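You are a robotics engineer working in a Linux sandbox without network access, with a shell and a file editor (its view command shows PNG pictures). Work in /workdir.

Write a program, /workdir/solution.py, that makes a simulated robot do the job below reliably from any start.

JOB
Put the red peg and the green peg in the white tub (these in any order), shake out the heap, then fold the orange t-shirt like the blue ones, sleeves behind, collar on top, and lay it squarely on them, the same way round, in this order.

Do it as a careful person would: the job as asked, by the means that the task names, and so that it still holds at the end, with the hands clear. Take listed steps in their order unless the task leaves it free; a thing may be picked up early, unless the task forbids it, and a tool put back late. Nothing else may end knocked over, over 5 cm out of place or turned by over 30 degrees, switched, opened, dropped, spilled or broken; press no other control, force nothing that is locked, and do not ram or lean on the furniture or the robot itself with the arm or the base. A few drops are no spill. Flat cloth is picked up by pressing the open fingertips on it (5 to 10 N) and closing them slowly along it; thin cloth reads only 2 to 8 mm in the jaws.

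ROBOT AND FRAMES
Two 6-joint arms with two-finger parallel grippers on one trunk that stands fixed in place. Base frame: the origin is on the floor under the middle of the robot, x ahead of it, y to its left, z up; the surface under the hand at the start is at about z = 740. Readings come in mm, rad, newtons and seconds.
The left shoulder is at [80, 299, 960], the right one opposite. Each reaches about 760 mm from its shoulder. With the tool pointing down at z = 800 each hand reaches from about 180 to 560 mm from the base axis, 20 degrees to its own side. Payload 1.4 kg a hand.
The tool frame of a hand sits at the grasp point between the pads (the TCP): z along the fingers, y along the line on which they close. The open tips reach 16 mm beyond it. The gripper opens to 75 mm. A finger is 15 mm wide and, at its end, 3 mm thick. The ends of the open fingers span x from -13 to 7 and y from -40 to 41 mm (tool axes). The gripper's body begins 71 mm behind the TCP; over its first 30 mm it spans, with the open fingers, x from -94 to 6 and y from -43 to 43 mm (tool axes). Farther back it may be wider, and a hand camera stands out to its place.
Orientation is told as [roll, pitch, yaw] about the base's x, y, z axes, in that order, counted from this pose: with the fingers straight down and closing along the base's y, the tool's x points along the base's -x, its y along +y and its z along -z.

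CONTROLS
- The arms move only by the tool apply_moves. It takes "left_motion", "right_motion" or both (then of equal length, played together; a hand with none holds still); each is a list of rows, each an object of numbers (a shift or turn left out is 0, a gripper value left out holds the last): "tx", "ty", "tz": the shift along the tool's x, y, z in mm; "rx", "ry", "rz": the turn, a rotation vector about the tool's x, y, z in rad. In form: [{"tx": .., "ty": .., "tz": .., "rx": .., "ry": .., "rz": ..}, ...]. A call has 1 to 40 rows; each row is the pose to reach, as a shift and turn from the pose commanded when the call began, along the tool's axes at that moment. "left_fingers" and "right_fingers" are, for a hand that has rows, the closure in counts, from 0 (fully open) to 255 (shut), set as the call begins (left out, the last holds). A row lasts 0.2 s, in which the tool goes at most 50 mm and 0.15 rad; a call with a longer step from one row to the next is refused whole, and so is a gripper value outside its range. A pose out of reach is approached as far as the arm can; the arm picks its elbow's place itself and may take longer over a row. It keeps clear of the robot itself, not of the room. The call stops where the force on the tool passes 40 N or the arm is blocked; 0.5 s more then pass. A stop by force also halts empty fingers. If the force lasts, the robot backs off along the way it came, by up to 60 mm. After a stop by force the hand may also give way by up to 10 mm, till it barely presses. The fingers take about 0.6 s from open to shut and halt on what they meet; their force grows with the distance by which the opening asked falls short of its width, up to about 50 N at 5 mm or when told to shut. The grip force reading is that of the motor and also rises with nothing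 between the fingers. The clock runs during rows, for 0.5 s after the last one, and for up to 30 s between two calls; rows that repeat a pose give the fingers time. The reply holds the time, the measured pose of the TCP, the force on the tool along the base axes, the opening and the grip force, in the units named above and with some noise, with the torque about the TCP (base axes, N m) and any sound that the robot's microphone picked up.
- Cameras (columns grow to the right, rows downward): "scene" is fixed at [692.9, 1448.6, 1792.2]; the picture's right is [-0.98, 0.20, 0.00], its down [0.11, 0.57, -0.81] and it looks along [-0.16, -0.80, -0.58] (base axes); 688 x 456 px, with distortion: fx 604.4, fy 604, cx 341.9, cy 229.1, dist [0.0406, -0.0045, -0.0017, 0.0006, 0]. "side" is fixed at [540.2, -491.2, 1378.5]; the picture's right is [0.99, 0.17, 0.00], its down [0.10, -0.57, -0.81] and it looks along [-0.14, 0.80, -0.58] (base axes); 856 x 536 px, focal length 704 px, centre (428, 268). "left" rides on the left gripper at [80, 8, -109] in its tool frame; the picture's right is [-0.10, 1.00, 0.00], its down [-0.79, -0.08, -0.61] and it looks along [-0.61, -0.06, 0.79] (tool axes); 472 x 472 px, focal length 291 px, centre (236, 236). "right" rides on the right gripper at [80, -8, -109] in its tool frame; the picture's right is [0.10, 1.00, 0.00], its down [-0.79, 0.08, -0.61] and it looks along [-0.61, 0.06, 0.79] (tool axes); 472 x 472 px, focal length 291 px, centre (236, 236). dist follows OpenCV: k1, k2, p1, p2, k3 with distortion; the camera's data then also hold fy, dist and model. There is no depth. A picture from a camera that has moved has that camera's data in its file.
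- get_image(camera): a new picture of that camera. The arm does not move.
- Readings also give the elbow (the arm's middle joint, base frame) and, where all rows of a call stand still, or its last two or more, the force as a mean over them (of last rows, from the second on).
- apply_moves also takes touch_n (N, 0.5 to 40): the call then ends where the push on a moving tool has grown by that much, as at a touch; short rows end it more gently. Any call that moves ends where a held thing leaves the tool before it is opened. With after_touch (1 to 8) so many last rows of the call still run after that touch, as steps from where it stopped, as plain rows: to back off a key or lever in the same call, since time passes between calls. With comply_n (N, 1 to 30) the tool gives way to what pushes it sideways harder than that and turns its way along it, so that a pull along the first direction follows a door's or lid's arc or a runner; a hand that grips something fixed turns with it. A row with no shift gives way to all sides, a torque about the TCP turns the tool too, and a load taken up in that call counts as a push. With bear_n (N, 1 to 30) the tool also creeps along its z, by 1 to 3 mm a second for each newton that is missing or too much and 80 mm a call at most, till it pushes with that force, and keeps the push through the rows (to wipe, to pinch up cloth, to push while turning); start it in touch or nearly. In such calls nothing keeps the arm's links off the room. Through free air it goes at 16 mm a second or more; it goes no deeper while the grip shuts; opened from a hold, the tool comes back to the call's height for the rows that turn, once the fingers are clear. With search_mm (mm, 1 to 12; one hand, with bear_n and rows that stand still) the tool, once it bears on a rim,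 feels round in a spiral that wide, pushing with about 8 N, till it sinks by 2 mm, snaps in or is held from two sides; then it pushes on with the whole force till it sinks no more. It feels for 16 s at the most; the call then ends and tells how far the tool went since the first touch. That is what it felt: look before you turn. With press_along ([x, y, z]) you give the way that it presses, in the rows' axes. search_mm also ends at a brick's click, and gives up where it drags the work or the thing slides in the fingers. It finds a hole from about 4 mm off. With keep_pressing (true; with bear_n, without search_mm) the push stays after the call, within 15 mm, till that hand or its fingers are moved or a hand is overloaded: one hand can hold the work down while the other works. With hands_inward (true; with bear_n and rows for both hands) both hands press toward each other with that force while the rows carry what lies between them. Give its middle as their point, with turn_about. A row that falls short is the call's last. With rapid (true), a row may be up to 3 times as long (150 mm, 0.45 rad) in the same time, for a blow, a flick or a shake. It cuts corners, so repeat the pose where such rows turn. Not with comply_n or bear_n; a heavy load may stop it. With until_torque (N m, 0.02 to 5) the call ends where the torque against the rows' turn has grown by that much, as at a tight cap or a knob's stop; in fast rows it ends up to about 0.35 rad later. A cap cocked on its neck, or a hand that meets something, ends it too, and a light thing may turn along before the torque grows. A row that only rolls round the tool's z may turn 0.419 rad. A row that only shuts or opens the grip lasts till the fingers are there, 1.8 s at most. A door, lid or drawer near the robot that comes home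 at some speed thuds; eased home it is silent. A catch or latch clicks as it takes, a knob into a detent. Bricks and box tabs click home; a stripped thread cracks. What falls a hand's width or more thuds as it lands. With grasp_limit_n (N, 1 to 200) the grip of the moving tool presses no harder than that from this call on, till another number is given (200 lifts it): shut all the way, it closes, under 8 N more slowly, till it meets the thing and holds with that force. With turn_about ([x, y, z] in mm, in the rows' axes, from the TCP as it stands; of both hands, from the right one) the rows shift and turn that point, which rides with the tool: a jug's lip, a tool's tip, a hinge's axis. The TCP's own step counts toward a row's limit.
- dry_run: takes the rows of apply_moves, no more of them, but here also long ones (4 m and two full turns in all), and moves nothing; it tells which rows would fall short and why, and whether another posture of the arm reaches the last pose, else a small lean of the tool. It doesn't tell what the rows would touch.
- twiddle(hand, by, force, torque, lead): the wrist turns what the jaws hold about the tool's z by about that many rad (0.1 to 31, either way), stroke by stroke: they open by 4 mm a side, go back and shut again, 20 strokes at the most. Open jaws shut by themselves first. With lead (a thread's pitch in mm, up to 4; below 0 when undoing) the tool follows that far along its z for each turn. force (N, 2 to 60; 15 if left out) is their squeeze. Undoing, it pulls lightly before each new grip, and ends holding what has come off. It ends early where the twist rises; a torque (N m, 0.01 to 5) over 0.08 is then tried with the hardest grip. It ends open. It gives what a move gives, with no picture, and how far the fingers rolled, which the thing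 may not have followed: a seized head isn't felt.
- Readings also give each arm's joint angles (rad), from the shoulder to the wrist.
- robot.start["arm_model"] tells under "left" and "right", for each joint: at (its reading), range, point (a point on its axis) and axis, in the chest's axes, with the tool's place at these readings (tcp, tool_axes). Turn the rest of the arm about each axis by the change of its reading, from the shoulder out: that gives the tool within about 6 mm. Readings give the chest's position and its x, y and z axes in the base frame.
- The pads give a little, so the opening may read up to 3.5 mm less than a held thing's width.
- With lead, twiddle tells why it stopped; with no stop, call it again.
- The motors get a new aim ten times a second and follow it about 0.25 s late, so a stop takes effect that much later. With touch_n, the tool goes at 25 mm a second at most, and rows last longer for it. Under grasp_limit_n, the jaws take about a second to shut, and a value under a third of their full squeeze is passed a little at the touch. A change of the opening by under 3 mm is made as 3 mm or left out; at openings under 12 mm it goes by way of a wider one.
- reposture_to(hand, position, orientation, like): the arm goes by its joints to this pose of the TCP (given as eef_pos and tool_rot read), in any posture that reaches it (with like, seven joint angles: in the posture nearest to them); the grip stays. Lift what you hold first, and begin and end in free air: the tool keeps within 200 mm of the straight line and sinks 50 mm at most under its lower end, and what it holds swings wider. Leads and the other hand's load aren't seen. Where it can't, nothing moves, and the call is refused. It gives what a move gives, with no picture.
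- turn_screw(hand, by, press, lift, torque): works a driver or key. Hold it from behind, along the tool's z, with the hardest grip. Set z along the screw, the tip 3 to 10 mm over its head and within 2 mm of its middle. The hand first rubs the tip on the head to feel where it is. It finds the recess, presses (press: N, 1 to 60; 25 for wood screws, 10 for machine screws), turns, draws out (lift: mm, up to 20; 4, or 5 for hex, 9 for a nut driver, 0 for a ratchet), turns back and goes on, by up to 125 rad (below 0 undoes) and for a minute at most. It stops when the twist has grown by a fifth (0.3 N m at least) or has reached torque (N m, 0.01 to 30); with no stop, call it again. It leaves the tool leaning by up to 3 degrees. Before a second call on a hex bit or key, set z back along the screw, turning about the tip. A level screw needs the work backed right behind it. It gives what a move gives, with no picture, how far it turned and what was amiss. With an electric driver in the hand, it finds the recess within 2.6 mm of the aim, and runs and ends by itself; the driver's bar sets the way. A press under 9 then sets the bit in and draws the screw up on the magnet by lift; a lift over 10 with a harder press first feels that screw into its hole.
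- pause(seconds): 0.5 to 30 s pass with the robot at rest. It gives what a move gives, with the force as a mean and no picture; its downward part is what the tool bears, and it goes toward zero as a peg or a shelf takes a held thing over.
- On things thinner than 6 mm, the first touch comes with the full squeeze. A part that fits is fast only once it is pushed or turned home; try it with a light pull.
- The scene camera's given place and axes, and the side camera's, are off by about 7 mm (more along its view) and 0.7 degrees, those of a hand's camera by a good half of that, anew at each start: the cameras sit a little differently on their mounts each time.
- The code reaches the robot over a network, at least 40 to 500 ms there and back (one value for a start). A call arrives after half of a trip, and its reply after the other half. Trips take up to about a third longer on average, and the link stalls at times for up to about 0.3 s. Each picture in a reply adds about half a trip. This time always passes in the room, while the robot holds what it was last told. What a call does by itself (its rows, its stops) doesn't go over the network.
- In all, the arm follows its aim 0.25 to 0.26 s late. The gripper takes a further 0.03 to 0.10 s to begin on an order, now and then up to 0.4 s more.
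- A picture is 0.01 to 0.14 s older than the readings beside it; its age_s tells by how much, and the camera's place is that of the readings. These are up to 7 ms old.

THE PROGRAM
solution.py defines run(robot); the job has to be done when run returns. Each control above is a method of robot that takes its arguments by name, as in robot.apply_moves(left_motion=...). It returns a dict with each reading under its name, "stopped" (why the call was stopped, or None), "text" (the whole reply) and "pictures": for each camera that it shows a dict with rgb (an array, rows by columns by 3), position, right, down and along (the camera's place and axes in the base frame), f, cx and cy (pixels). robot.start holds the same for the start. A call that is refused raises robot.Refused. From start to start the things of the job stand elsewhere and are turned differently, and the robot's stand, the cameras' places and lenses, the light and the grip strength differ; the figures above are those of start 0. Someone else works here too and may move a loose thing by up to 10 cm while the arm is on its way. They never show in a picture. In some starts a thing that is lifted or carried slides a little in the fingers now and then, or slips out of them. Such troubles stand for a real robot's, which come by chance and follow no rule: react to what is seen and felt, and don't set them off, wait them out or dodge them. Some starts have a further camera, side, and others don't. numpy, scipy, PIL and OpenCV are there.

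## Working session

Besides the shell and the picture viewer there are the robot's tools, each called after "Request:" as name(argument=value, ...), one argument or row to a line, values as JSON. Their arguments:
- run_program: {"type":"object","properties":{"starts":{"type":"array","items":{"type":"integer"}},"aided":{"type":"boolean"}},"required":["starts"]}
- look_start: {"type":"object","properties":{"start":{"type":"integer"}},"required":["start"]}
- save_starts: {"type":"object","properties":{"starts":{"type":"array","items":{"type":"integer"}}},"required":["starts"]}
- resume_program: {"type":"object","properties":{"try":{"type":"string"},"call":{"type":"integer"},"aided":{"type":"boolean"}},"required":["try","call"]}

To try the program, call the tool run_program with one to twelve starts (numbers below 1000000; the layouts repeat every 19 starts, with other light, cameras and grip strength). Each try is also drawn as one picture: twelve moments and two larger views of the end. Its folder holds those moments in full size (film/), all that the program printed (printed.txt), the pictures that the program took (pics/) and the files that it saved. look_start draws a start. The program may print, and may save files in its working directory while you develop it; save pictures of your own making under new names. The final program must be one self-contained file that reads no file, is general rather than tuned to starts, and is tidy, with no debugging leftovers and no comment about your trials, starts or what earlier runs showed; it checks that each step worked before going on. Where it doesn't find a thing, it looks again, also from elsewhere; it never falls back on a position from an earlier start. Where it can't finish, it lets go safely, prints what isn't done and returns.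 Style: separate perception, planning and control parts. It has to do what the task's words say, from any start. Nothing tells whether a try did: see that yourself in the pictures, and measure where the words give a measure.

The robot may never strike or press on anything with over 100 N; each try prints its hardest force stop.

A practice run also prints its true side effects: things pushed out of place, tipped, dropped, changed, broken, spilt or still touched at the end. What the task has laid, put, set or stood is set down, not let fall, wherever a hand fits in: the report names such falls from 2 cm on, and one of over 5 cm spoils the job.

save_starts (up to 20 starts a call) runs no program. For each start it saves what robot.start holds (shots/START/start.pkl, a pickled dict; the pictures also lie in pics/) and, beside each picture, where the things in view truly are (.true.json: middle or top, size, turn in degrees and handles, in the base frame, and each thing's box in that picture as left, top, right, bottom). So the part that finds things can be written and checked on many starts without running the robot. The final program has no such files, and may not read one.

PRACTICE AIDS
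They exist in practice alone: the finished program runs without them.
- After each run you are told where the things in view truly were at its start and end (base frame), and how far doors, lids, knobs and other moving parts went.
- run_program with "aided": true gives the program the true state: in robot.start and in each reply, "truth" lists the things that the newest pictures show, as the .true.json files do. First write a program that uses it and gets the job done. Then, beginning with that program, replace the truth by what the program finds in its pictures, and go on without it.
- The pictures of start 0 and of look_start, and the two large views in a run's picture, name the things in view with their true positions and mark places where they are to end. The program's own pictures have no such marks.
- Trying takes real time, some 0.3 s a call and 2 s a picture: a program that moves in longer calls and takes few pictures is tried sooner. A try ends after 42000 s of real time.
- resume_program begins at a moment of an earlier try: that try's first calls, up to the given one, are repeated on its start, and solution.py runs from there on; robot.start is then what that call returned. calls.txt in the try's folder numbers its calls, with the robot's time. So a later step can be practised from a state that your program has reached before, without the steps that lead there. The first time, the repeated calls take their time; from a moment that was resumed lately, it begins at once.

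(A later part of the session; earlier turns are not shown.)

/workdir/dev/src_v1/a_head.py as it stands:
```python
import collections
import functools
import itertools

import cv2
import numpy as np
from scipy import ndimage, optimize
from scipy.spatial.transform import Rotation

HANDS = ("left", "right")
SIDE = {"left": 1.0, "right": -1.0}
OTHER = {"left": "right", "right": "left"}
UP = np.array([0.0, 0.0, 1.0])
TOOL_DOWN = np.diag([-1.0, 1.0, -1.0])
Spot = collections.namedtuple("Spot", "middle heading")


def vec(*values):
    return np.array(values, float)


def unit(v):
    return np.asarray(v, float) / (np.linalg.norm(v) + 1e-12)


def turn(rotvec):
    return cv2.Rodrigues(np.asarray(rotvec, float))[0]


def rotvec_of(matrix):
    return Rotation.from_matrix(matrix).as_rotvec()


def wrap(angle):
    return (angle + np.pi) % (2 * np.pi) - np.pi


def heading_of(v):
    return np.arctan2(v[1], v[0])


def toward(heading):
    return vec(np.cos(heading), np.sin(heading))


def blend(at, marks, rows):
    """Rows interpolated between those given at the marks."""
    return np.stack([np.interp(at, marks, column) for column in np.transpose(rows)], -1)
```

View /workdir/view/a.png

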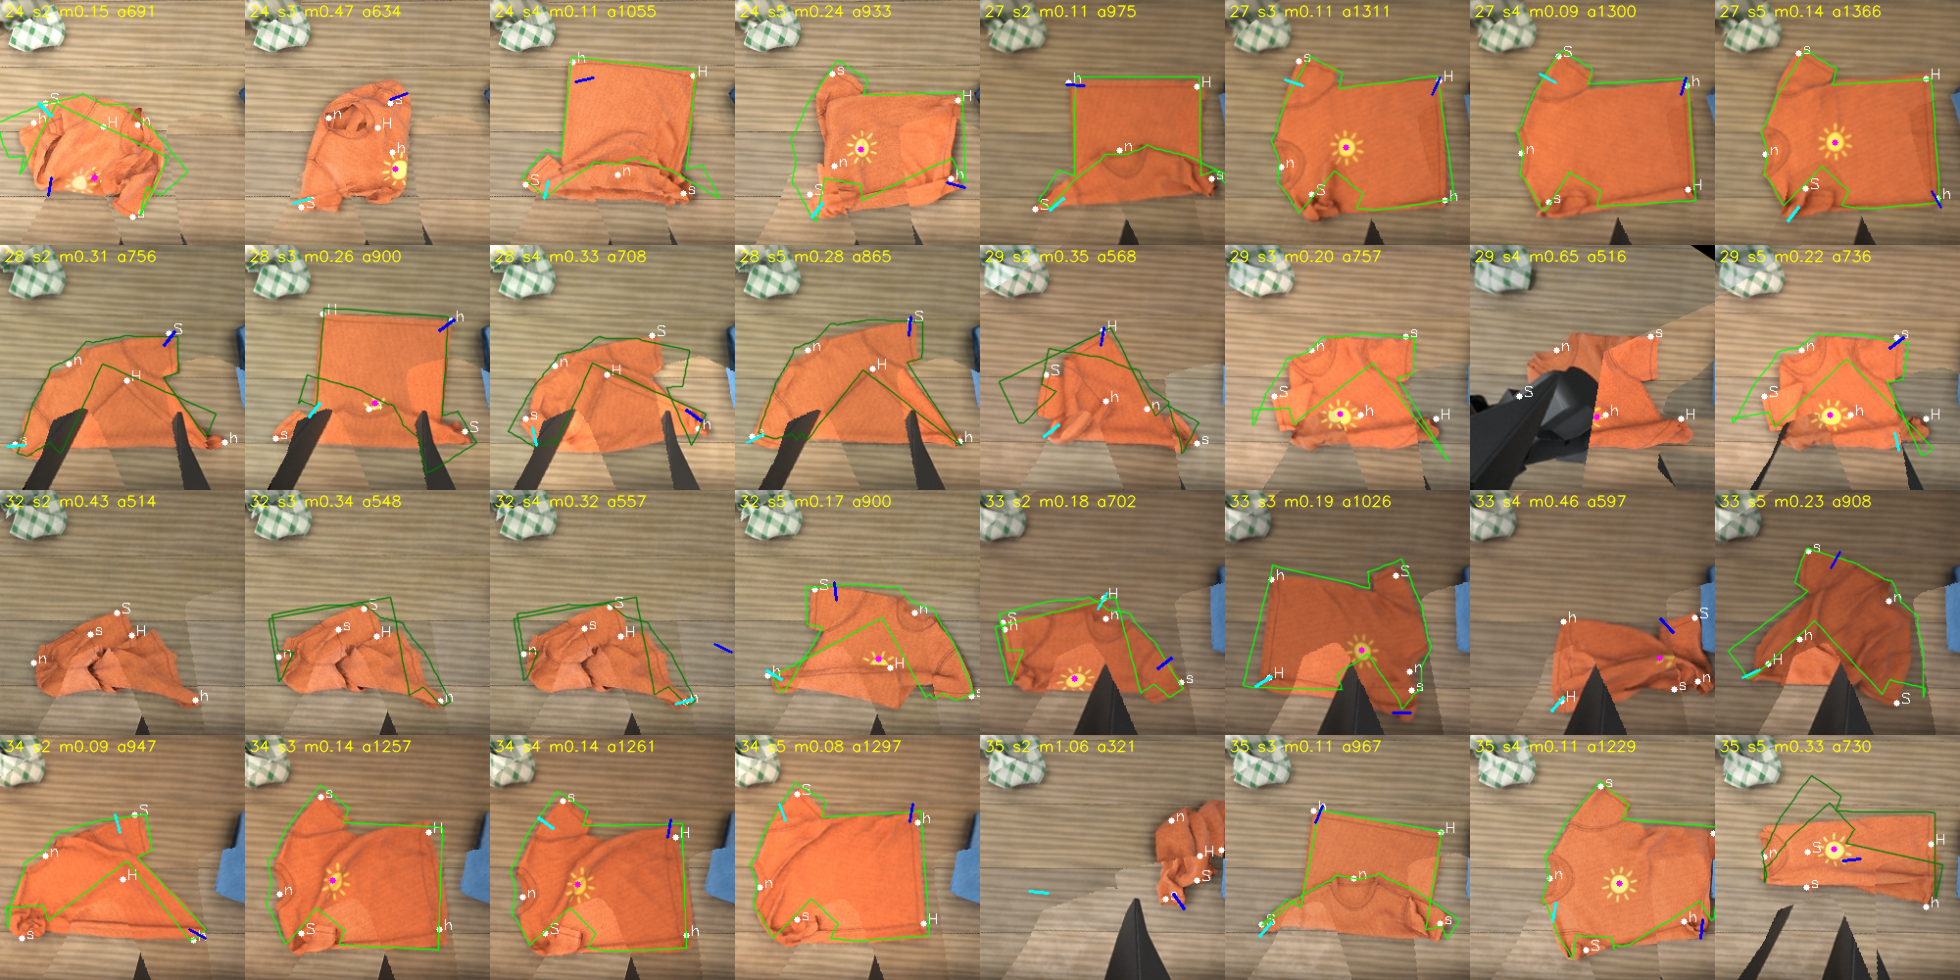

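```bash
cd /workdir && wc -l src/*.py dev/*.py && cat src/a_head.py src/b_kin.py
```

```text
    49 src/a_head.py
    90 src/b_kin.py
   104 src/c_view.py
   282 src/d_calib.py
    48 src/e_things.py
   114 src/f_cloth.py
   128 src/g_shirt.py
   236 src/m_paths.py
   135 src/n_moves.py
   147 src/r_rig.py
   126 src/s_job.py
   176 src/t_shirt.py
   128 dev/ba.py
    20 dev/c0.py
    32 dev/c1.py
    23 dev/e1.py
    18 dev/e2.py
    38 dev/e3.py
    85 dev/e4.py
    20 dev/e5.py
     9 dev/ed.py
    66 dev/fake.py
    16 dev/kin0.py
    15 dev/mont.py
    27 dev/rig0.py
    40 dev/rod.py
    43 dev/spy.py
    30 dev/t1.py
    25 dev/t10.py
    17 dev/t11.py
    19 dev/t12.py
    22 dev/t13.py
     7 dev/t14.py
    35 dev/t15.py
    15 dev/t16.py
    23 dev/t17.py
    14 dev/t18.py
    17 dev/t19.py
    25 dev/t2.py
    25 dev/t20.py
    12 dev/t21.py
    11 dev/t22.py
     8 dev/t23.py
    22 dev/t24.py
    14 dev/t25.py
     9 dev/t26.py
    14 dev/t27.py
     9 dev/t28.py
    12 dev/t29.py
    12 dev/t3.py
    18 dev/t4.py
    20 dev/t5.py
    19 dev/t6.py
    16 dev/t7.py
    13 dev/t8.py
    20 dev/t9.py
    31 dev/tap.py
    19 dev/v1.py
    13 dev/v2.py
    24 dev/v3.py
    20 dev/v4.py
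    20 dev/v5.py
  2845 total
import collections
import functools
import itertools
import re

import cv2
import numpy as np
from scipy import ndimage, optimize
from scipy.spatial.transform import Rotation

HANDS = ("left", "right")
SIDE = {"left": 1.0, "right": -1.0}
OTHER = {"left": "right", "right": "left"}
UP = np.array([0.0, 0.0, 1.0])
TOOL_DOWN = np.diag([-1.0, 1.0, -1.0])
Spot = collections.namedtuple("Spot", "middle heading")


def vec(*values):
    return np.array(values, float)


def unit(v):
    return np.asarray(v, float) / (np.linalg.norm(v) + 1e-12)


def turn(rotvec):
    return cv2.Rodrigues(np.asarray(rotvec, float))[0]


def rotvec_of(matrix):
    return Rotation.from_matrix(matrix).as_rotvec()


def wrap(angle):
    return (angle + np.pi) % (2 * np.pi) - np.pi


def heading_of(v):
    return np.arctan2(v[1], v[0])


def toward(heading):
    return vec(np.cos(heading), np.sin(heading))


def blend(at, marks, rows):
    """Rows interpolated between those given at the marks."""
    return np.stack([np.interp(at, marks, column) for column in np.transpose(rows)], -1)


# ---------------------------------------------------------------- arm geometry (all of it takes stacks of poses)
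BASE = {hand: vec(60.0, 300.0 * SIDE[hand], 960.0) for hand in HANDS}
SHOULDER_OUT, UPPER_ARM, FOREARM, FOREARM_RISE, WRIST_LINK = 20.0, 264.0, 245.0, 60.0, 74.0
WRIST_TO_TCP = vec(44.0, 0.0, 166.3)
TOOL_AHEAD = np.array([[0.0, 0.0, 1.0], [0.0, 1.0, 0.0], [-1.0, 0.0, 0.0]])
JOINT_LOW = vec(-2.58, -1.535, 0.42, -1.535, 0.035, -2.059)
JOINT_HIGH = vec(3.01, 2.059, 3.054, 1.535, 3.106, 2.059)
HAND_SPHERES = np.array([[-3, -18, 0, 16], [-3, 18, 0, 16], [-12, -26, -42, 24], [-12, 26, -42, 24],
                         [-20, -22, -85, 30], [-20, 22, -85, 30], [-68, -22, -85, 30], [-68, 22, -85, 30],
                         [-44, 0, -125, 34], [25, 0, -125, 14], [55, 0, -120, 14], [85, 0, -115, 22]], float)


def rot(axis, angles):
    matrix = np.zeros(np.shape(angles) + (3, 3))
    i, j = (axis + 1) % 3, (axis + 2) % 3
    matrix[..., axis, axis] = 1
    matrix[..., i, i] = matrix[..., j, j] = np.cos(angles)
    matrix[..., j, i] = np.sin(angles)
    matrix[..., i, j] = -matrix[..., j, i]
    return matrix


def flat_turn(angles):
    return rot(2, angles)[..., :2, :2]


def attitude(jaw, lean=0.0, tilt=0.0):
    """Tool axes: the jaws close along the heading jaw; the fingers lean about that line, then tilt along it."""
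    return rot(2, jaw - np.pi / 2) @ rot(1, -lean) @ rot(0, tilt) @ TOOL_DOWN


def links(hand, q):
    """The shoulder, elbow, wrist bend, wrist centre, wrist motor and TCP, and the tool's axes."""
    s = SIDE[hand]
    q = np.moveaxis(q, -1, 0)
    heading = rot(2, -s * q[0])
    fore = heading @ rot(1, q[1] + q[2] - np.pi / 2)
    last = fore @ rot(1, q[3])
    axes = last @ rot(2, s * (q[4] - np.pi / 2)) @ rot(0, -s * q[5]) @ TOOL_AHEAD
    shoulder = BASE[hand] + heading[..., 0] * SHOULDER_OUT
    elbow = shoulder + (heading @ rot(1, q[1]))[..., 2] * UPPER_ARM
    bend = elbow + fore @ vec(FOREARM, 0, FOREARM_RISE)
    wrist = bend + last[..., 0] * WRIST_LINK
    return (shoulder, elbow, bend, wrist, wrist + last[..., 2] * 70, wrist + axes @ WRIST_TO_TCP), axes


def forward(hand, q):
    points, axes = links(hand, q)
    return points[-1], axes


def inverse(hand, pos, axes):
    """Joint angles for a tool pose; they hold NaN where the wrist lies beyond the arm's length."""
    s = SIDE[hand]
    x, y, z = np.moveaxis(pos - axes @ WRIST_TO_TCP - BASE[hand], -1, 0)
    heading = np.arctan2(y, x)
    local = rot(2, -heading) @ axes @ TOOL_AHEAD.T
    pitch = np.arctan2(-local[..., 2, 0], local[..., 0, 0])
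    swing = np.arcsin(np.clip(local[..., 1, 0], -1, 1))
    roll = np.arctan2(-local[..., 1, 2], local[..., 1, 1])
    out = np.hypot(x, y) - SHOULDER_OUT - WRIST_LINK * np.cos(pitch)
    rise = z + WRIST_LINK * np.sin(pitch)
    fore = np.hypot(FOREARM, FOREARM_RISE)
    cos_bend = (out ** 2 + rise ** 2 - UPPER_ARM ** 2 - fore ** 2) / (2 * UPPER_ARM * fore)
    bend = np.arccos(np.where(np.abs(cos_bend) > 1, np.nan, cos_bend))
    shoulder = np.arctan2(out, rise) - np.arctan2(fore * np.sin(bend), UPPER_ARM + fore * cos_bend)
    elbow = bend + np.arctan2(FOREARM_RISE, FOREARM)
    return np.stack([-s * heading, shoulder, elbow, pitch - shoulder - elbow + np.pi / 2,
                     np.pi / 2 + s * swing, -s * roll], -1)


def joint_room(q):
    """How far the nearest joint is from its stop, in rad; negative out of reach."""
    return np.nan_to_num(np.minimum(q - JOINT_LOW, JOINT_HIGH - q).min(-1), nan=-1.0)


def hull_spheres(hand, q):
    """Centres and radii of spheres that enclose the arm, from the shoulder outward."""
    (shoulder, elbow, bend, wrist, motor, tcp), axes = links(hand, q)
    chain = [*np.linspace(shoulder, elbow, 5), *(np.linspace(elbow, bend, 6)[1:] + 15 * UP), bend, wrist, motor]
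    gripper = tcp[..., None, :] + HAND_SPHERES[:, :3] @ np.swapaxes(axes, -1, -2)
    return np.concatenate([np.stack(chain, -2), gripper], -2), np.r_[[45] * 11, 36, 42, HAND_SPHERES[:, 3]]


def arm_gap(q_left, q_right):
    (a, radii), (b, _) = hull_spheres("left", q_left), hull_spheres("right", q_right)
    squares = (a ** 2).sum(-1)[..., None] + (b ** 2).sum(-1)[..., None, :] - 2 * a @ np.swapaxes(b, -1, -2)
    return (np.sqrt(np.abs(squares)) - radii[:, None] - radii).min((-1, -2))
```

```bash
cd /workdir && cat src/c_view.py src/d_calib.py
```

```text
# ---------------------------------------------------------------- perception: pictures
TABLE_Z = 740.0


def disc(radius):
    return cv2.getStructuringElement(cv2.MORPH_ELLIPSE, (2 * radius + 1, 2 * radius + 1))


def grow(mask, radius):
    return cv2.dilate(mask.astype(np.uint8), disc(radius)) > 0


def shrink(mask, radius):
    return cv2.erode(mask.astype(np.uint8), disc(radius)) > 0


def blur(image, sigma):
    return cv2.GaussianBlur(image.astype(np.float32), (0, 0), sigma)


def blobs(mask, least=1):
    """The connected parts of a mask, largest first."""
    _, labels, stats, _ = cv2.connectedComponentsWithStats(mask.astype(np.uint8))
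    order = np.argsort(-stats[1:, cv2.CC_STAT_AREA])[:12] + 1
    return [labels == i for i in order if stats[i, cv2.CC_STAT_AREA] >= least]


def pixels_of(mask):
    return np.argwhere(mask)[:, ::-1].astype(float)


class View:
    """A picture with its camera. The rows of axes are the picture's right, down and along."""

    def __init__(self, camera, picture):
        self.camera = camera
        self.rgb = np.asarray(picture["rgb"], np.uint8)
        self.position = np.array(picture["position"], float)
        u, _, vt = np.linalg.svd(np.array([picture[k] for k in ("right", "down", "along")], float))
        self.axes = u @ vt
        self.focal = vec(picture["f"], picture.get("fy", picture["f"]))
        self.centre = vec(picture["cx"], picture["cy"]) - 0.5
        self.dist = None if picture.get("dist") is None else np.array(picture["dist"], float)
        self.hidden = np.zeros(self.rgb.shape[:2], bool)

    def project(self, points):
        local = (np.asarray(points) - self.position) @ self.axes.T
        xy = local[..., :2] / np.maximum(local[..., 2:], 1e-3)
        if self.dist is not None:
            k1, k2, p1, p2, k3 = self.dist[:5]
            x, y = np.clip(xy[..., 0], -3, 3), np.clip(xy[..., 1], -3, 3)
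            r2 = np.minimum(x * x + y * y, 1.5)
            gain = 1 + r2 * (k1 + r2 * (k2 + r2 * k3))
            xy = np.stack([x * gain + 2 * p1 * x * y + p2 * (r2 + 2 * x * x),
                           y * gain + p1 * (r2 + 2 * y * y) + 2 * p2 * x * y], -1)
        return np.clip(xy * self.focal + self.centre, -1e4, 1e4)

    def local_rays(self, pixels):
        xy = (np.asarray(pixels, float) - self.centre) / self.focal
        if self.dist is not None:
            xy = cv2.undistortPoints(xy.reshape(-1, 1, 2), np.eye(3), self.dist).reshape(xy.shape)
        return np.concatenate([xy, np.ones_like(xy[..., :1])], -1)

    def on_level(self, pixels, z):
        rays = self.local_rays(pixels) @ self.axes
        return self.position + rays * ((z - self.position[2]) / np.minimum(rays[..., 2:], -1e-3))

    def sample(self, image, points):
        """The values of a picture-sized array where a 2-d array of points shows."""
        uv = self.project(points).astype(np.float32)
        return cv2.remap(image.astype(np.float32), uv[..., 0], uv[..., 1], cv2.INTER_LINEAR)

    def hide(self, centres, radii):
        """Marks as hidden what lies behind some spheres."""
        mask = self.hidden.astype(np.uint8)
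        depths = (centres - self.position) @ self.axes[2]
        for pixel, radius, depth in zip(self.project(centres), radii, depths):
            if depth > 2 * radius:
                cv2.circle(mask, pixel.astype(int).tolist(), int(self.focal[0] * radius / depth), 1, -1)
        self.hidden = mask > 0

    def colours(self):
        return Colours(self.rgb)


class Colours:
    """Colour classes from log ratios of the channels. Dark and overexposed pixels are not clear."""

    def __init__(self, rgb):
        smooth = blur(rgb, 0.8)
        logs = np.log(smooth + 4)
        rg, gb = logs[..., 0] - logs[..., 1], logs[..., 1] - logs[..., 2]
        self.rg, self.gb, self.light = rg, gb, smooth.max(-1)
        lit = self.light > 28
        self.red = (rg > 0.55) & (gb < 0.42 * rg) & lit
        self.orange = (rg > np.interp(smooth[..., 1], (100, 170), (0.41, 0.28))) & (gb > 0.3 * rg) & lit
        self.yellow = (gb > 0.25 + np.maximum(rg, 0)) & (rg > -0.09) & (self.light > 60)
        self.clear = (self.light > 25) & ~((smooth[..., 0] > 240) & (rg > 0.08))
        self.green = ndimage.binary_propagation((rg < -0.3) & (gb > 0.46) & lit, mask=(rg < -0.25) & (gb > 0.33) & lit)
        self.blue = (rg < -0.16) & (gb < -0.12) & (self.light > 15)
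        self.wood = (rg > 0.05) & (rg < 0.33) & (gb > 0.11) & (gb < 0.48) & (self.light > 45)
        self.grey = (np.abs(rg) < 0.14) & (np.abs(gb) < 0.14)


# ---------------------------------------------------------------- perception: where the hands truly are
FULL_OPENING = 75.0
TIP = vec(1.0, 0.0, 14.5)
SEEN_TIP, SEEN_TIP_SPAN = vec(6.0, 0.0, 14.5), 78.6
CAMERA_PLACE = {"left": vec(80.8, 6.9, -109.6), "right": vec(80.9, -7.9, -109.2)}
CAMERA_AXES = {hand: Rotation.from_matrix([[-0.0976 * s, 0.9952, 0.0], [-0.7868, -0.0772 * s, -0.6124],
                                           [-0.6094, -0.0596 * s, 0.7906]]).as_matrix() for hand, s in SIDE.items()}


class ArmModel:
    """What lies between an arm's readings and its true pose: joint offsets, a shift and the camera's seat."""

    def __init__(self, hand):
        self.hand = hand
        self.offsets = np.zeros(6)
        self.shift = np.zeros(3)
        self.camera_place = CAMERA_PLACE[hand]
        self.hidden = None

    def pose(self, q):
        tcp, axes = forward(self.hand, q + self.offsets)
        return tcp + self.shift + axes @ TIP, axes

    def slopes(self, q):
        """How far the fingertips go for each joint's turn."""
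        points = self.pose(q[..., None, :] + np.vstack([np.zeros(6), 1e-5 * np.eye(6)]))[0]
        return (points[..., 1:, :] - points[..., :1, :]) * 1e5

    def joints(self, tip, axes):
        return inverse(self.hand, tip - self.shift - axes @ TIP, axes) - self.offsets

    def camera_pose(self, q):
        tcp, axes = forward(self.hand, q + self.offsets)
        return tcp + self.shift + axes @ self.camera_place, CAMERA_AXES[self.hand] @ np.swapaxes(axes, -1, -2)

    def view(self, picture, q):
        view = View(self.hand, picture)
        axes = view.axes.T @ CAMERA_AXES[self.hand]
        exact = inverse(self.hand, view.position - axes @ CAMERA_PLACE[self.hand], axes)
        view.joints = exact if np.abs(exact - q).max() < 0.2 else q
        self.correct(view)
        return view

    def correct(self, view, play=0.0):
        view.position, view.axes = self.camera_pose(view.joints + play)
        if self.hidden is not None:
            view.hidden = self.hidden

    def hidden_at(self, opening):
        """What the gripper hides at an opening: the open fingers, smeared inward."""
        hidden = self.hidden.copy()
        for share in np.linspace(0, 1 - opening / FULL_OPENING, 13)[1:] if opening < FULL_OPENING - 2 else ():
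            for side, half in ((1, np.s_[:, :236]), (-1, np.s_[:, 236:])):
                shear = np.array([[1, 0.25 * side * share, 26 * side * share], [0, 1, -8 * share]])
                hidden[half] |= cv2.warpAffine(self.hidden[half].astype(np.uint8), shear, hidden[half].shape[::-1]) > 0
        return hidden

    def find_fingers(self, views):
        """The open fingers are what stays dark in all pictures; their tips tell where the camera sits."""
        light = np.percentile([view.rgb.max(-1) for view in views], 75, axis=0)
        level = (np.median(light[170:260, 200:270]) + np.percentile(light[230:300, 90:380], 12)) / 2
        dark = grow(shrink(light < level, 1), 1)
        dark[:165] = False
        dark[345:] = True
        dark = np.maximum.accumulate(blobs(dark)[0], axis=0)
        self.hidden = grow(dark, 3)
        tips = []
        for column in (110, 270):
            finger = pixels_of(dark[:, column:column + 90])
            top = finger[:, 1].min()
            tips.append((finger[finger[:, 1] <= top + 2, 0].mean() + column, top))
        rays = views[0].local_rays(tips) @ CAMERA_AXES[self.hand]
        rays /= rays[:, 2:]
        place = SEEN_TIP - rays.mean(0) * SEEN_TIP_SPAN / (rays[1, 1] - rays[0, 1])
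        if np.linalg.norm(place - CAMERA_PLACE[self.hand]) < 22:
            self.camera_place = place


class Grid:
    """A level raster seen from above: rows run toward the robot, columns to its right."""

    def __init__(self, x_range, y_range, step, z):
        self.step, self.corner = step, vec(x_range[1], y_range[1])
        x, y = np.meshgrid(np.arange(x_range[1], x_range[0], -step), np.arange(y_range[1], y_range[0], -step),
                           indexing="ij")
        self.points = np.stack([x, y, np.full(x.shape, z)], -1).astype(np.float32)
        self.shape = x.shape

    def to_table(self, pixels):
        return self.corner - np.asarray(pixels, float)[..., ::-1] * self.step

    def to_pixels(self, places):
        return ((self.corner - np.asarray(places, float)[..., :2]) / self.step)[..., ::-1]

    def fill(self, polygon):
        mask = np.zeros(self.shape, np.uint8)
        return cv2.fillPoly(mask, [np.round(self.to_pixels(polygon) * 16).astype(np.int32)], 1, shift=4) > 0

    def read(self, image, places):
        pixels = self.to_pixels(places)
        return ndimage.map_coordinates(np.asarray(image, np.float32), [pixels[..., 1], pixels[..., 0]],
                                       order=1, mode="nearest")


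def outline_of(mask):
    contours = cv2.findContours(mask.astype(np.uint8), cv2.RETR_EXTERNAL, cv2.CHAIN_APPROX_NONE)[0]
    return max(contours, key=cv2.contourArea)[:, 0].astype(float)


def whole_things(view, mask, z, areas):
    """Convex outlines, on the level z, of the parts of a mask that show whole and have an area in the range."""
    rim = grow(view.hidden, 2)
    rim[:2] = rim[-2:] = rim[:, :2] = rim[:, -2:] = True
    found = []
    for part in blobs(shrink(grow(mask, 2), 2) & ~view.hidden, 15):
        hull = cv2.convexHull(view.on_level(outline_of(part), z)[:, :2].astype(np.float32))[:, 0]
        x, y = hull.mean(0)
        if not (part & rim).any() and areas[0] < cv2.contourArea(hull) < areas[1] and 170 < x < 760 and abs(y) < 620:
            found.append(hull)
    return found


class Calibration:
    """Fits both arm models so that all hand pictures agree, first on the things, then on the table's grain."""

    OFFSET_SPREAD = vec(0.004, 0.003, 0.003, 0.06, 0.06, 0.06)
    PLAY_SPREAD = vec(0.003, 0.0015, 0.0015, 0.003, 0.003, 0.003)
    TIP_SPREAD = 6.0
    PATCH = 20

    def __init__(self, models, views):
        self.models, self.views = models, views
        self.play = np.zeros((len(views), 6))
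        self.grid = Grid((150, 820), (-560, 450), 2.0, TABLE_Z)

    def run(self):
        """Returns the share of grain patches that agree in the end."""
        for hand, model in self.models.items():
            model.find_fingers([view for view in self.views if view.camera == hand])
        self.place_views()
        things = []
        for _ in range(2):
            things = self.thing_pairs()
            self.adjust(things)
        agree = 0.0
        for reach in (14, 7, 4):
            grain = self.grain_pairs(reach)
            errors = self.adjust(things + grain)[len(things):]
            agree = float(np.mean(errors < 2.0)) if grain else 0.0
        return agree

    def place_views(self):
        for view, play in zip(self.views, self.play):
            self.models[view.camera].correct(view, play)

    def ray(self, index, point):
        return self.views[index].axes @ (point - self.views[index].position)

    def thing_pairs(self):
        seen = {}
        for index, view in enumerate(self.views):
            colours = view.colours()
            heap = grow(shrink((colours.orange | colours.yellow) & (colours.light > 50), 2), 2)
            kinds = ((colours.red, 10, (500, 4000), 3), (colours.green, 10, (500, 4000), 3),
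                     (heap, 35, (15e3, 9e4), 12), (colours.blue, 32, (3e4, 9e4), 8))
            for kind, (mask, height, areas, spread) in enumerate(kinds):
                for hull in whole_things(view, mask, TABLE_Z + height, areas)[:1]:
                    point = vec(*cv2.minAreaRect(hull)[0], TABLE_Z + height)
                    seen.setdefault((kind, point[2], spread), []).append((index, self.ray(index, point)))
        return [(a, b, ray_a, ray_b, z, np.eye(2) / (spread * np.sqrt(len(sights))))
                for (_, z, spread), sights in seen.items() for a, ray_a in sights for b, ray_b in sights if a < b]

    def grain(self, view):
        colours, points = view.colours(), self.grid.points
        bare = shrink(grow(colours.wood, 1) & ~view.hidden & (colours.light < 250), 5)
        away = points - view.position
        sharp = (away ** 2).sum(-1) / np.abs(away[..., 2]) < 4.0 * view.focal[0]
        weight = ((view.sample(bare, points) > 0.99) & sharp).astype(np.float32)

        def smooth(image, along, across):
            spread = {"ksize": (0, 0), "sigmaX": along, "sigmaY": across}
            return cv2.GaussianBlur(image * weight, **spread) / (cv2.GaussianBlur(weight, **spread) + 1e-4)

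        shade = view.sample(np.log(view.rgb.mean(-1) + 5), points)
        detail = smooth(shade, 1.5, 1.0) - smooth(shade, 7, 7)
        return np.clip(detail - 0.8 * smooth(detail, 10, 0.3), -0.025, 0.025) * weight, weight > 0

    def grain_pairs(self, reach):
        grains = [self.grain(view) for view in self.views]
        half, wide = self.PATCH, self.PATCH + reach
        pairs = []
        for row in range(wide, self.grid.shape[0] - wide, 28):
            for col in range(wide, self.grid.shape[1] - wide, 28):
                patch = np.s_[row - half:row + half + 1, col - half:col + half + 1]
                window = np.s_[row - wide:row + wide + 1, col - wide:col + wide + 1]
                seeing = [i for i, (_, valid) in enumerate(grains) if valid[patch].mean() > 0.8]
                for a, b in itertools.combinations(seeing, 2):
                    peak = self.peak(cv2.matchTemplate(grains[b][0][window], grains[a][0][patch], cv2.TM_CCORR_NORMED))
                    if peak:
                        point = self.grid.points[row, col]
                        match = point - self.grid.step * vec(*(peak[0] - reach), 0)
                        pairs.append((a, b, self.ray(a, point), self.ray(b, match), TABLE_Z, peak[1]))
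        return pairs

    @staticmethod
    def peak(scores):
        """The place of a clear best score, and a weight matrix from how sharp it is."""
        _, best, _, (j, i) = cv2.minMaxLoc(scores)
        if best < 0.55 or min(i, j) == 0 or max(i, j) == len(scores) - 1:
            return None
        s = scores[i - 1:i + 2, j - 1:j + 2].astype(float)
        mixed = (s[0, 2] + s[2, 0] - s[0, 0] - s[2, 2]) / 4
        curve = np.array([[2 * best - s[0, 1] - s[2, 1], mixed], [mixed, 2 * best - s[1, 0] - s[1, 2]]])
        if np.linalg.det(curve) < 1e-7:
            return None
        place = vec(i, j) + np.linalg.solve(curve, vec(s[2, 1] - s[0, 1], s[1, 2] - s[1, 0]) / 2)
        return place, np.linalg.cholesky(curve / (1.02 - best)).T

    def adjust(self, pairs):
        """Robust least squares over the models and each picture's joint play; returns each pair's error."""
        if not pairs:
            return np.zeros(0)
        first, second, rays_a, rays_b, levels, weights = (np.array(column) for column in zip(*pairs))
        size = 18 + self.play.size
        for _ in range(8):
            poses = [self.nudged_poses(index) for index in range(len(self.views))]
            places, frames = np.array([p for p, _ in poses]), np.array([a for _, a in poses])
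            a, height_a = self.landing(places[first], frames[first], rays_a, levels)
            b, height_b = self.landing(places[second], frames[second], rays_b, levels)
            height = height_a[:, :1] + height_b[:, :1]
            # Misses are scaled by the cameras' height, or shrinking the whole scene would lessen them.
            by_a = (a - b[:, :1]) * (height / (height_a + height_b[:, :1]))[..., None] @ weights.transpose(0, 2, 1)
            by_b = (a[:, :1] - b) * (height / (height_a[:, :1] + height_b))[..., None] @ weights.transpose(0, 2, 1)
            miss = by_a[:, 0]
            errors = np.linalg.norm(miss, axis=1)
            scaled = errors / max(2 * np.percentile(errors, 35), 1.0)
            trust = 1 / np.sqrt(1 + scaled ** 2) / (1 + (scaled / 4) ** 2)
            slopes = np.zeros((len(pairs), size, 2))
            each = np.arange(len(pairs))[:, None]
            start = np.array([9 * HANDS.index(view.camera) for view in self.views])
            for index, nudged in ((first, by_a), (second, by_b)):
                slope = (nudged[:, 1:] - nudged[:, :1]) * 1e5 * trust[:, None, None]
                slopes[each, start[index, None] + np.arange(9)] += slope
                slopes[each, 18 + 6 * index[:, None] + np.arange(6)] += slope[:, :6]
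            prior_slopes, prior_miss = self.priors(size)
            slopes = np.vstack([slopes.transpose(0, 2, 1).reshape(-1, size), prior_slopes])
            miss = np.r_[(miss * trust[:, None]).ravel(), prior_miss]
            step = -np.linalg.solve(slopes.T @ slopes, slopes.T @ miss)
            for model, change in zip(self.models.values(), step[:18].reshape(2, 9)):
                model.offsets, model.shift = model.offsets + change[:6], model.shift + change[6:]
            self.play += step[18:].reshape(-1, 6)
        self.place_views()
        return errors

    def nudged_poses(self, index):
        view = self.views[index]
        nudges = np.vstack([np.zeros(9), 1e-5 * np.eye(9)])
        places, frames = self.models[view.camera].camera_pose(view.joints + self.play[index] + nudges[:, :6])
        return places + nudges[:, 6:], frames

    @staticmethod
    def landing(places, frames, rays, levels):
        ways = np.einsum("mi,mnij->mnj", rays, frames)
        heights = places[..., 2] - levels[:, None]
        return places[..., :2] - ways[..., :2] * (heights / ways[..., 2])[..., None], heights

    def priors(self, size):
        slopes, miss = np.zeros((size, size)), np.zeros(size)
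        for at, (hand, model) in zip((0, 9), self.models.items()):
            slopes[at:at + 6, at:at + 6] = np.diag(1 / self.OFFSET_SPREAD)
            miss[at:at + 6] = model.offsets / self.OFFSET_SPREAD
            working = vec(420, 230 * SIDE[hand], 850)
            q = inverse(hand, working, TOOL_DOWN) + model.offsets
            tcp = forward(hand, q)[0]
            lever = (forward(hand, q + 1e-5 * np.eye(6))[0] - tcp).T * 1e5
            slopes[at + 6:at + 9, at:at + 9] = np.c_[lever, np.eye(3)] / self.TIP_SPREAD
            miss[at + 6:at + 9] = (tcp + model.shift - working) / self.TIP_SPREAD
        slopes[18:, 18:] = np.diag(np.tile(1 / self.PLAY_SPREAD, len(self.views)))
        miss[18:] = (self.play / self.PLAY_SPREAD).ravel()
        return slopes, miss
```

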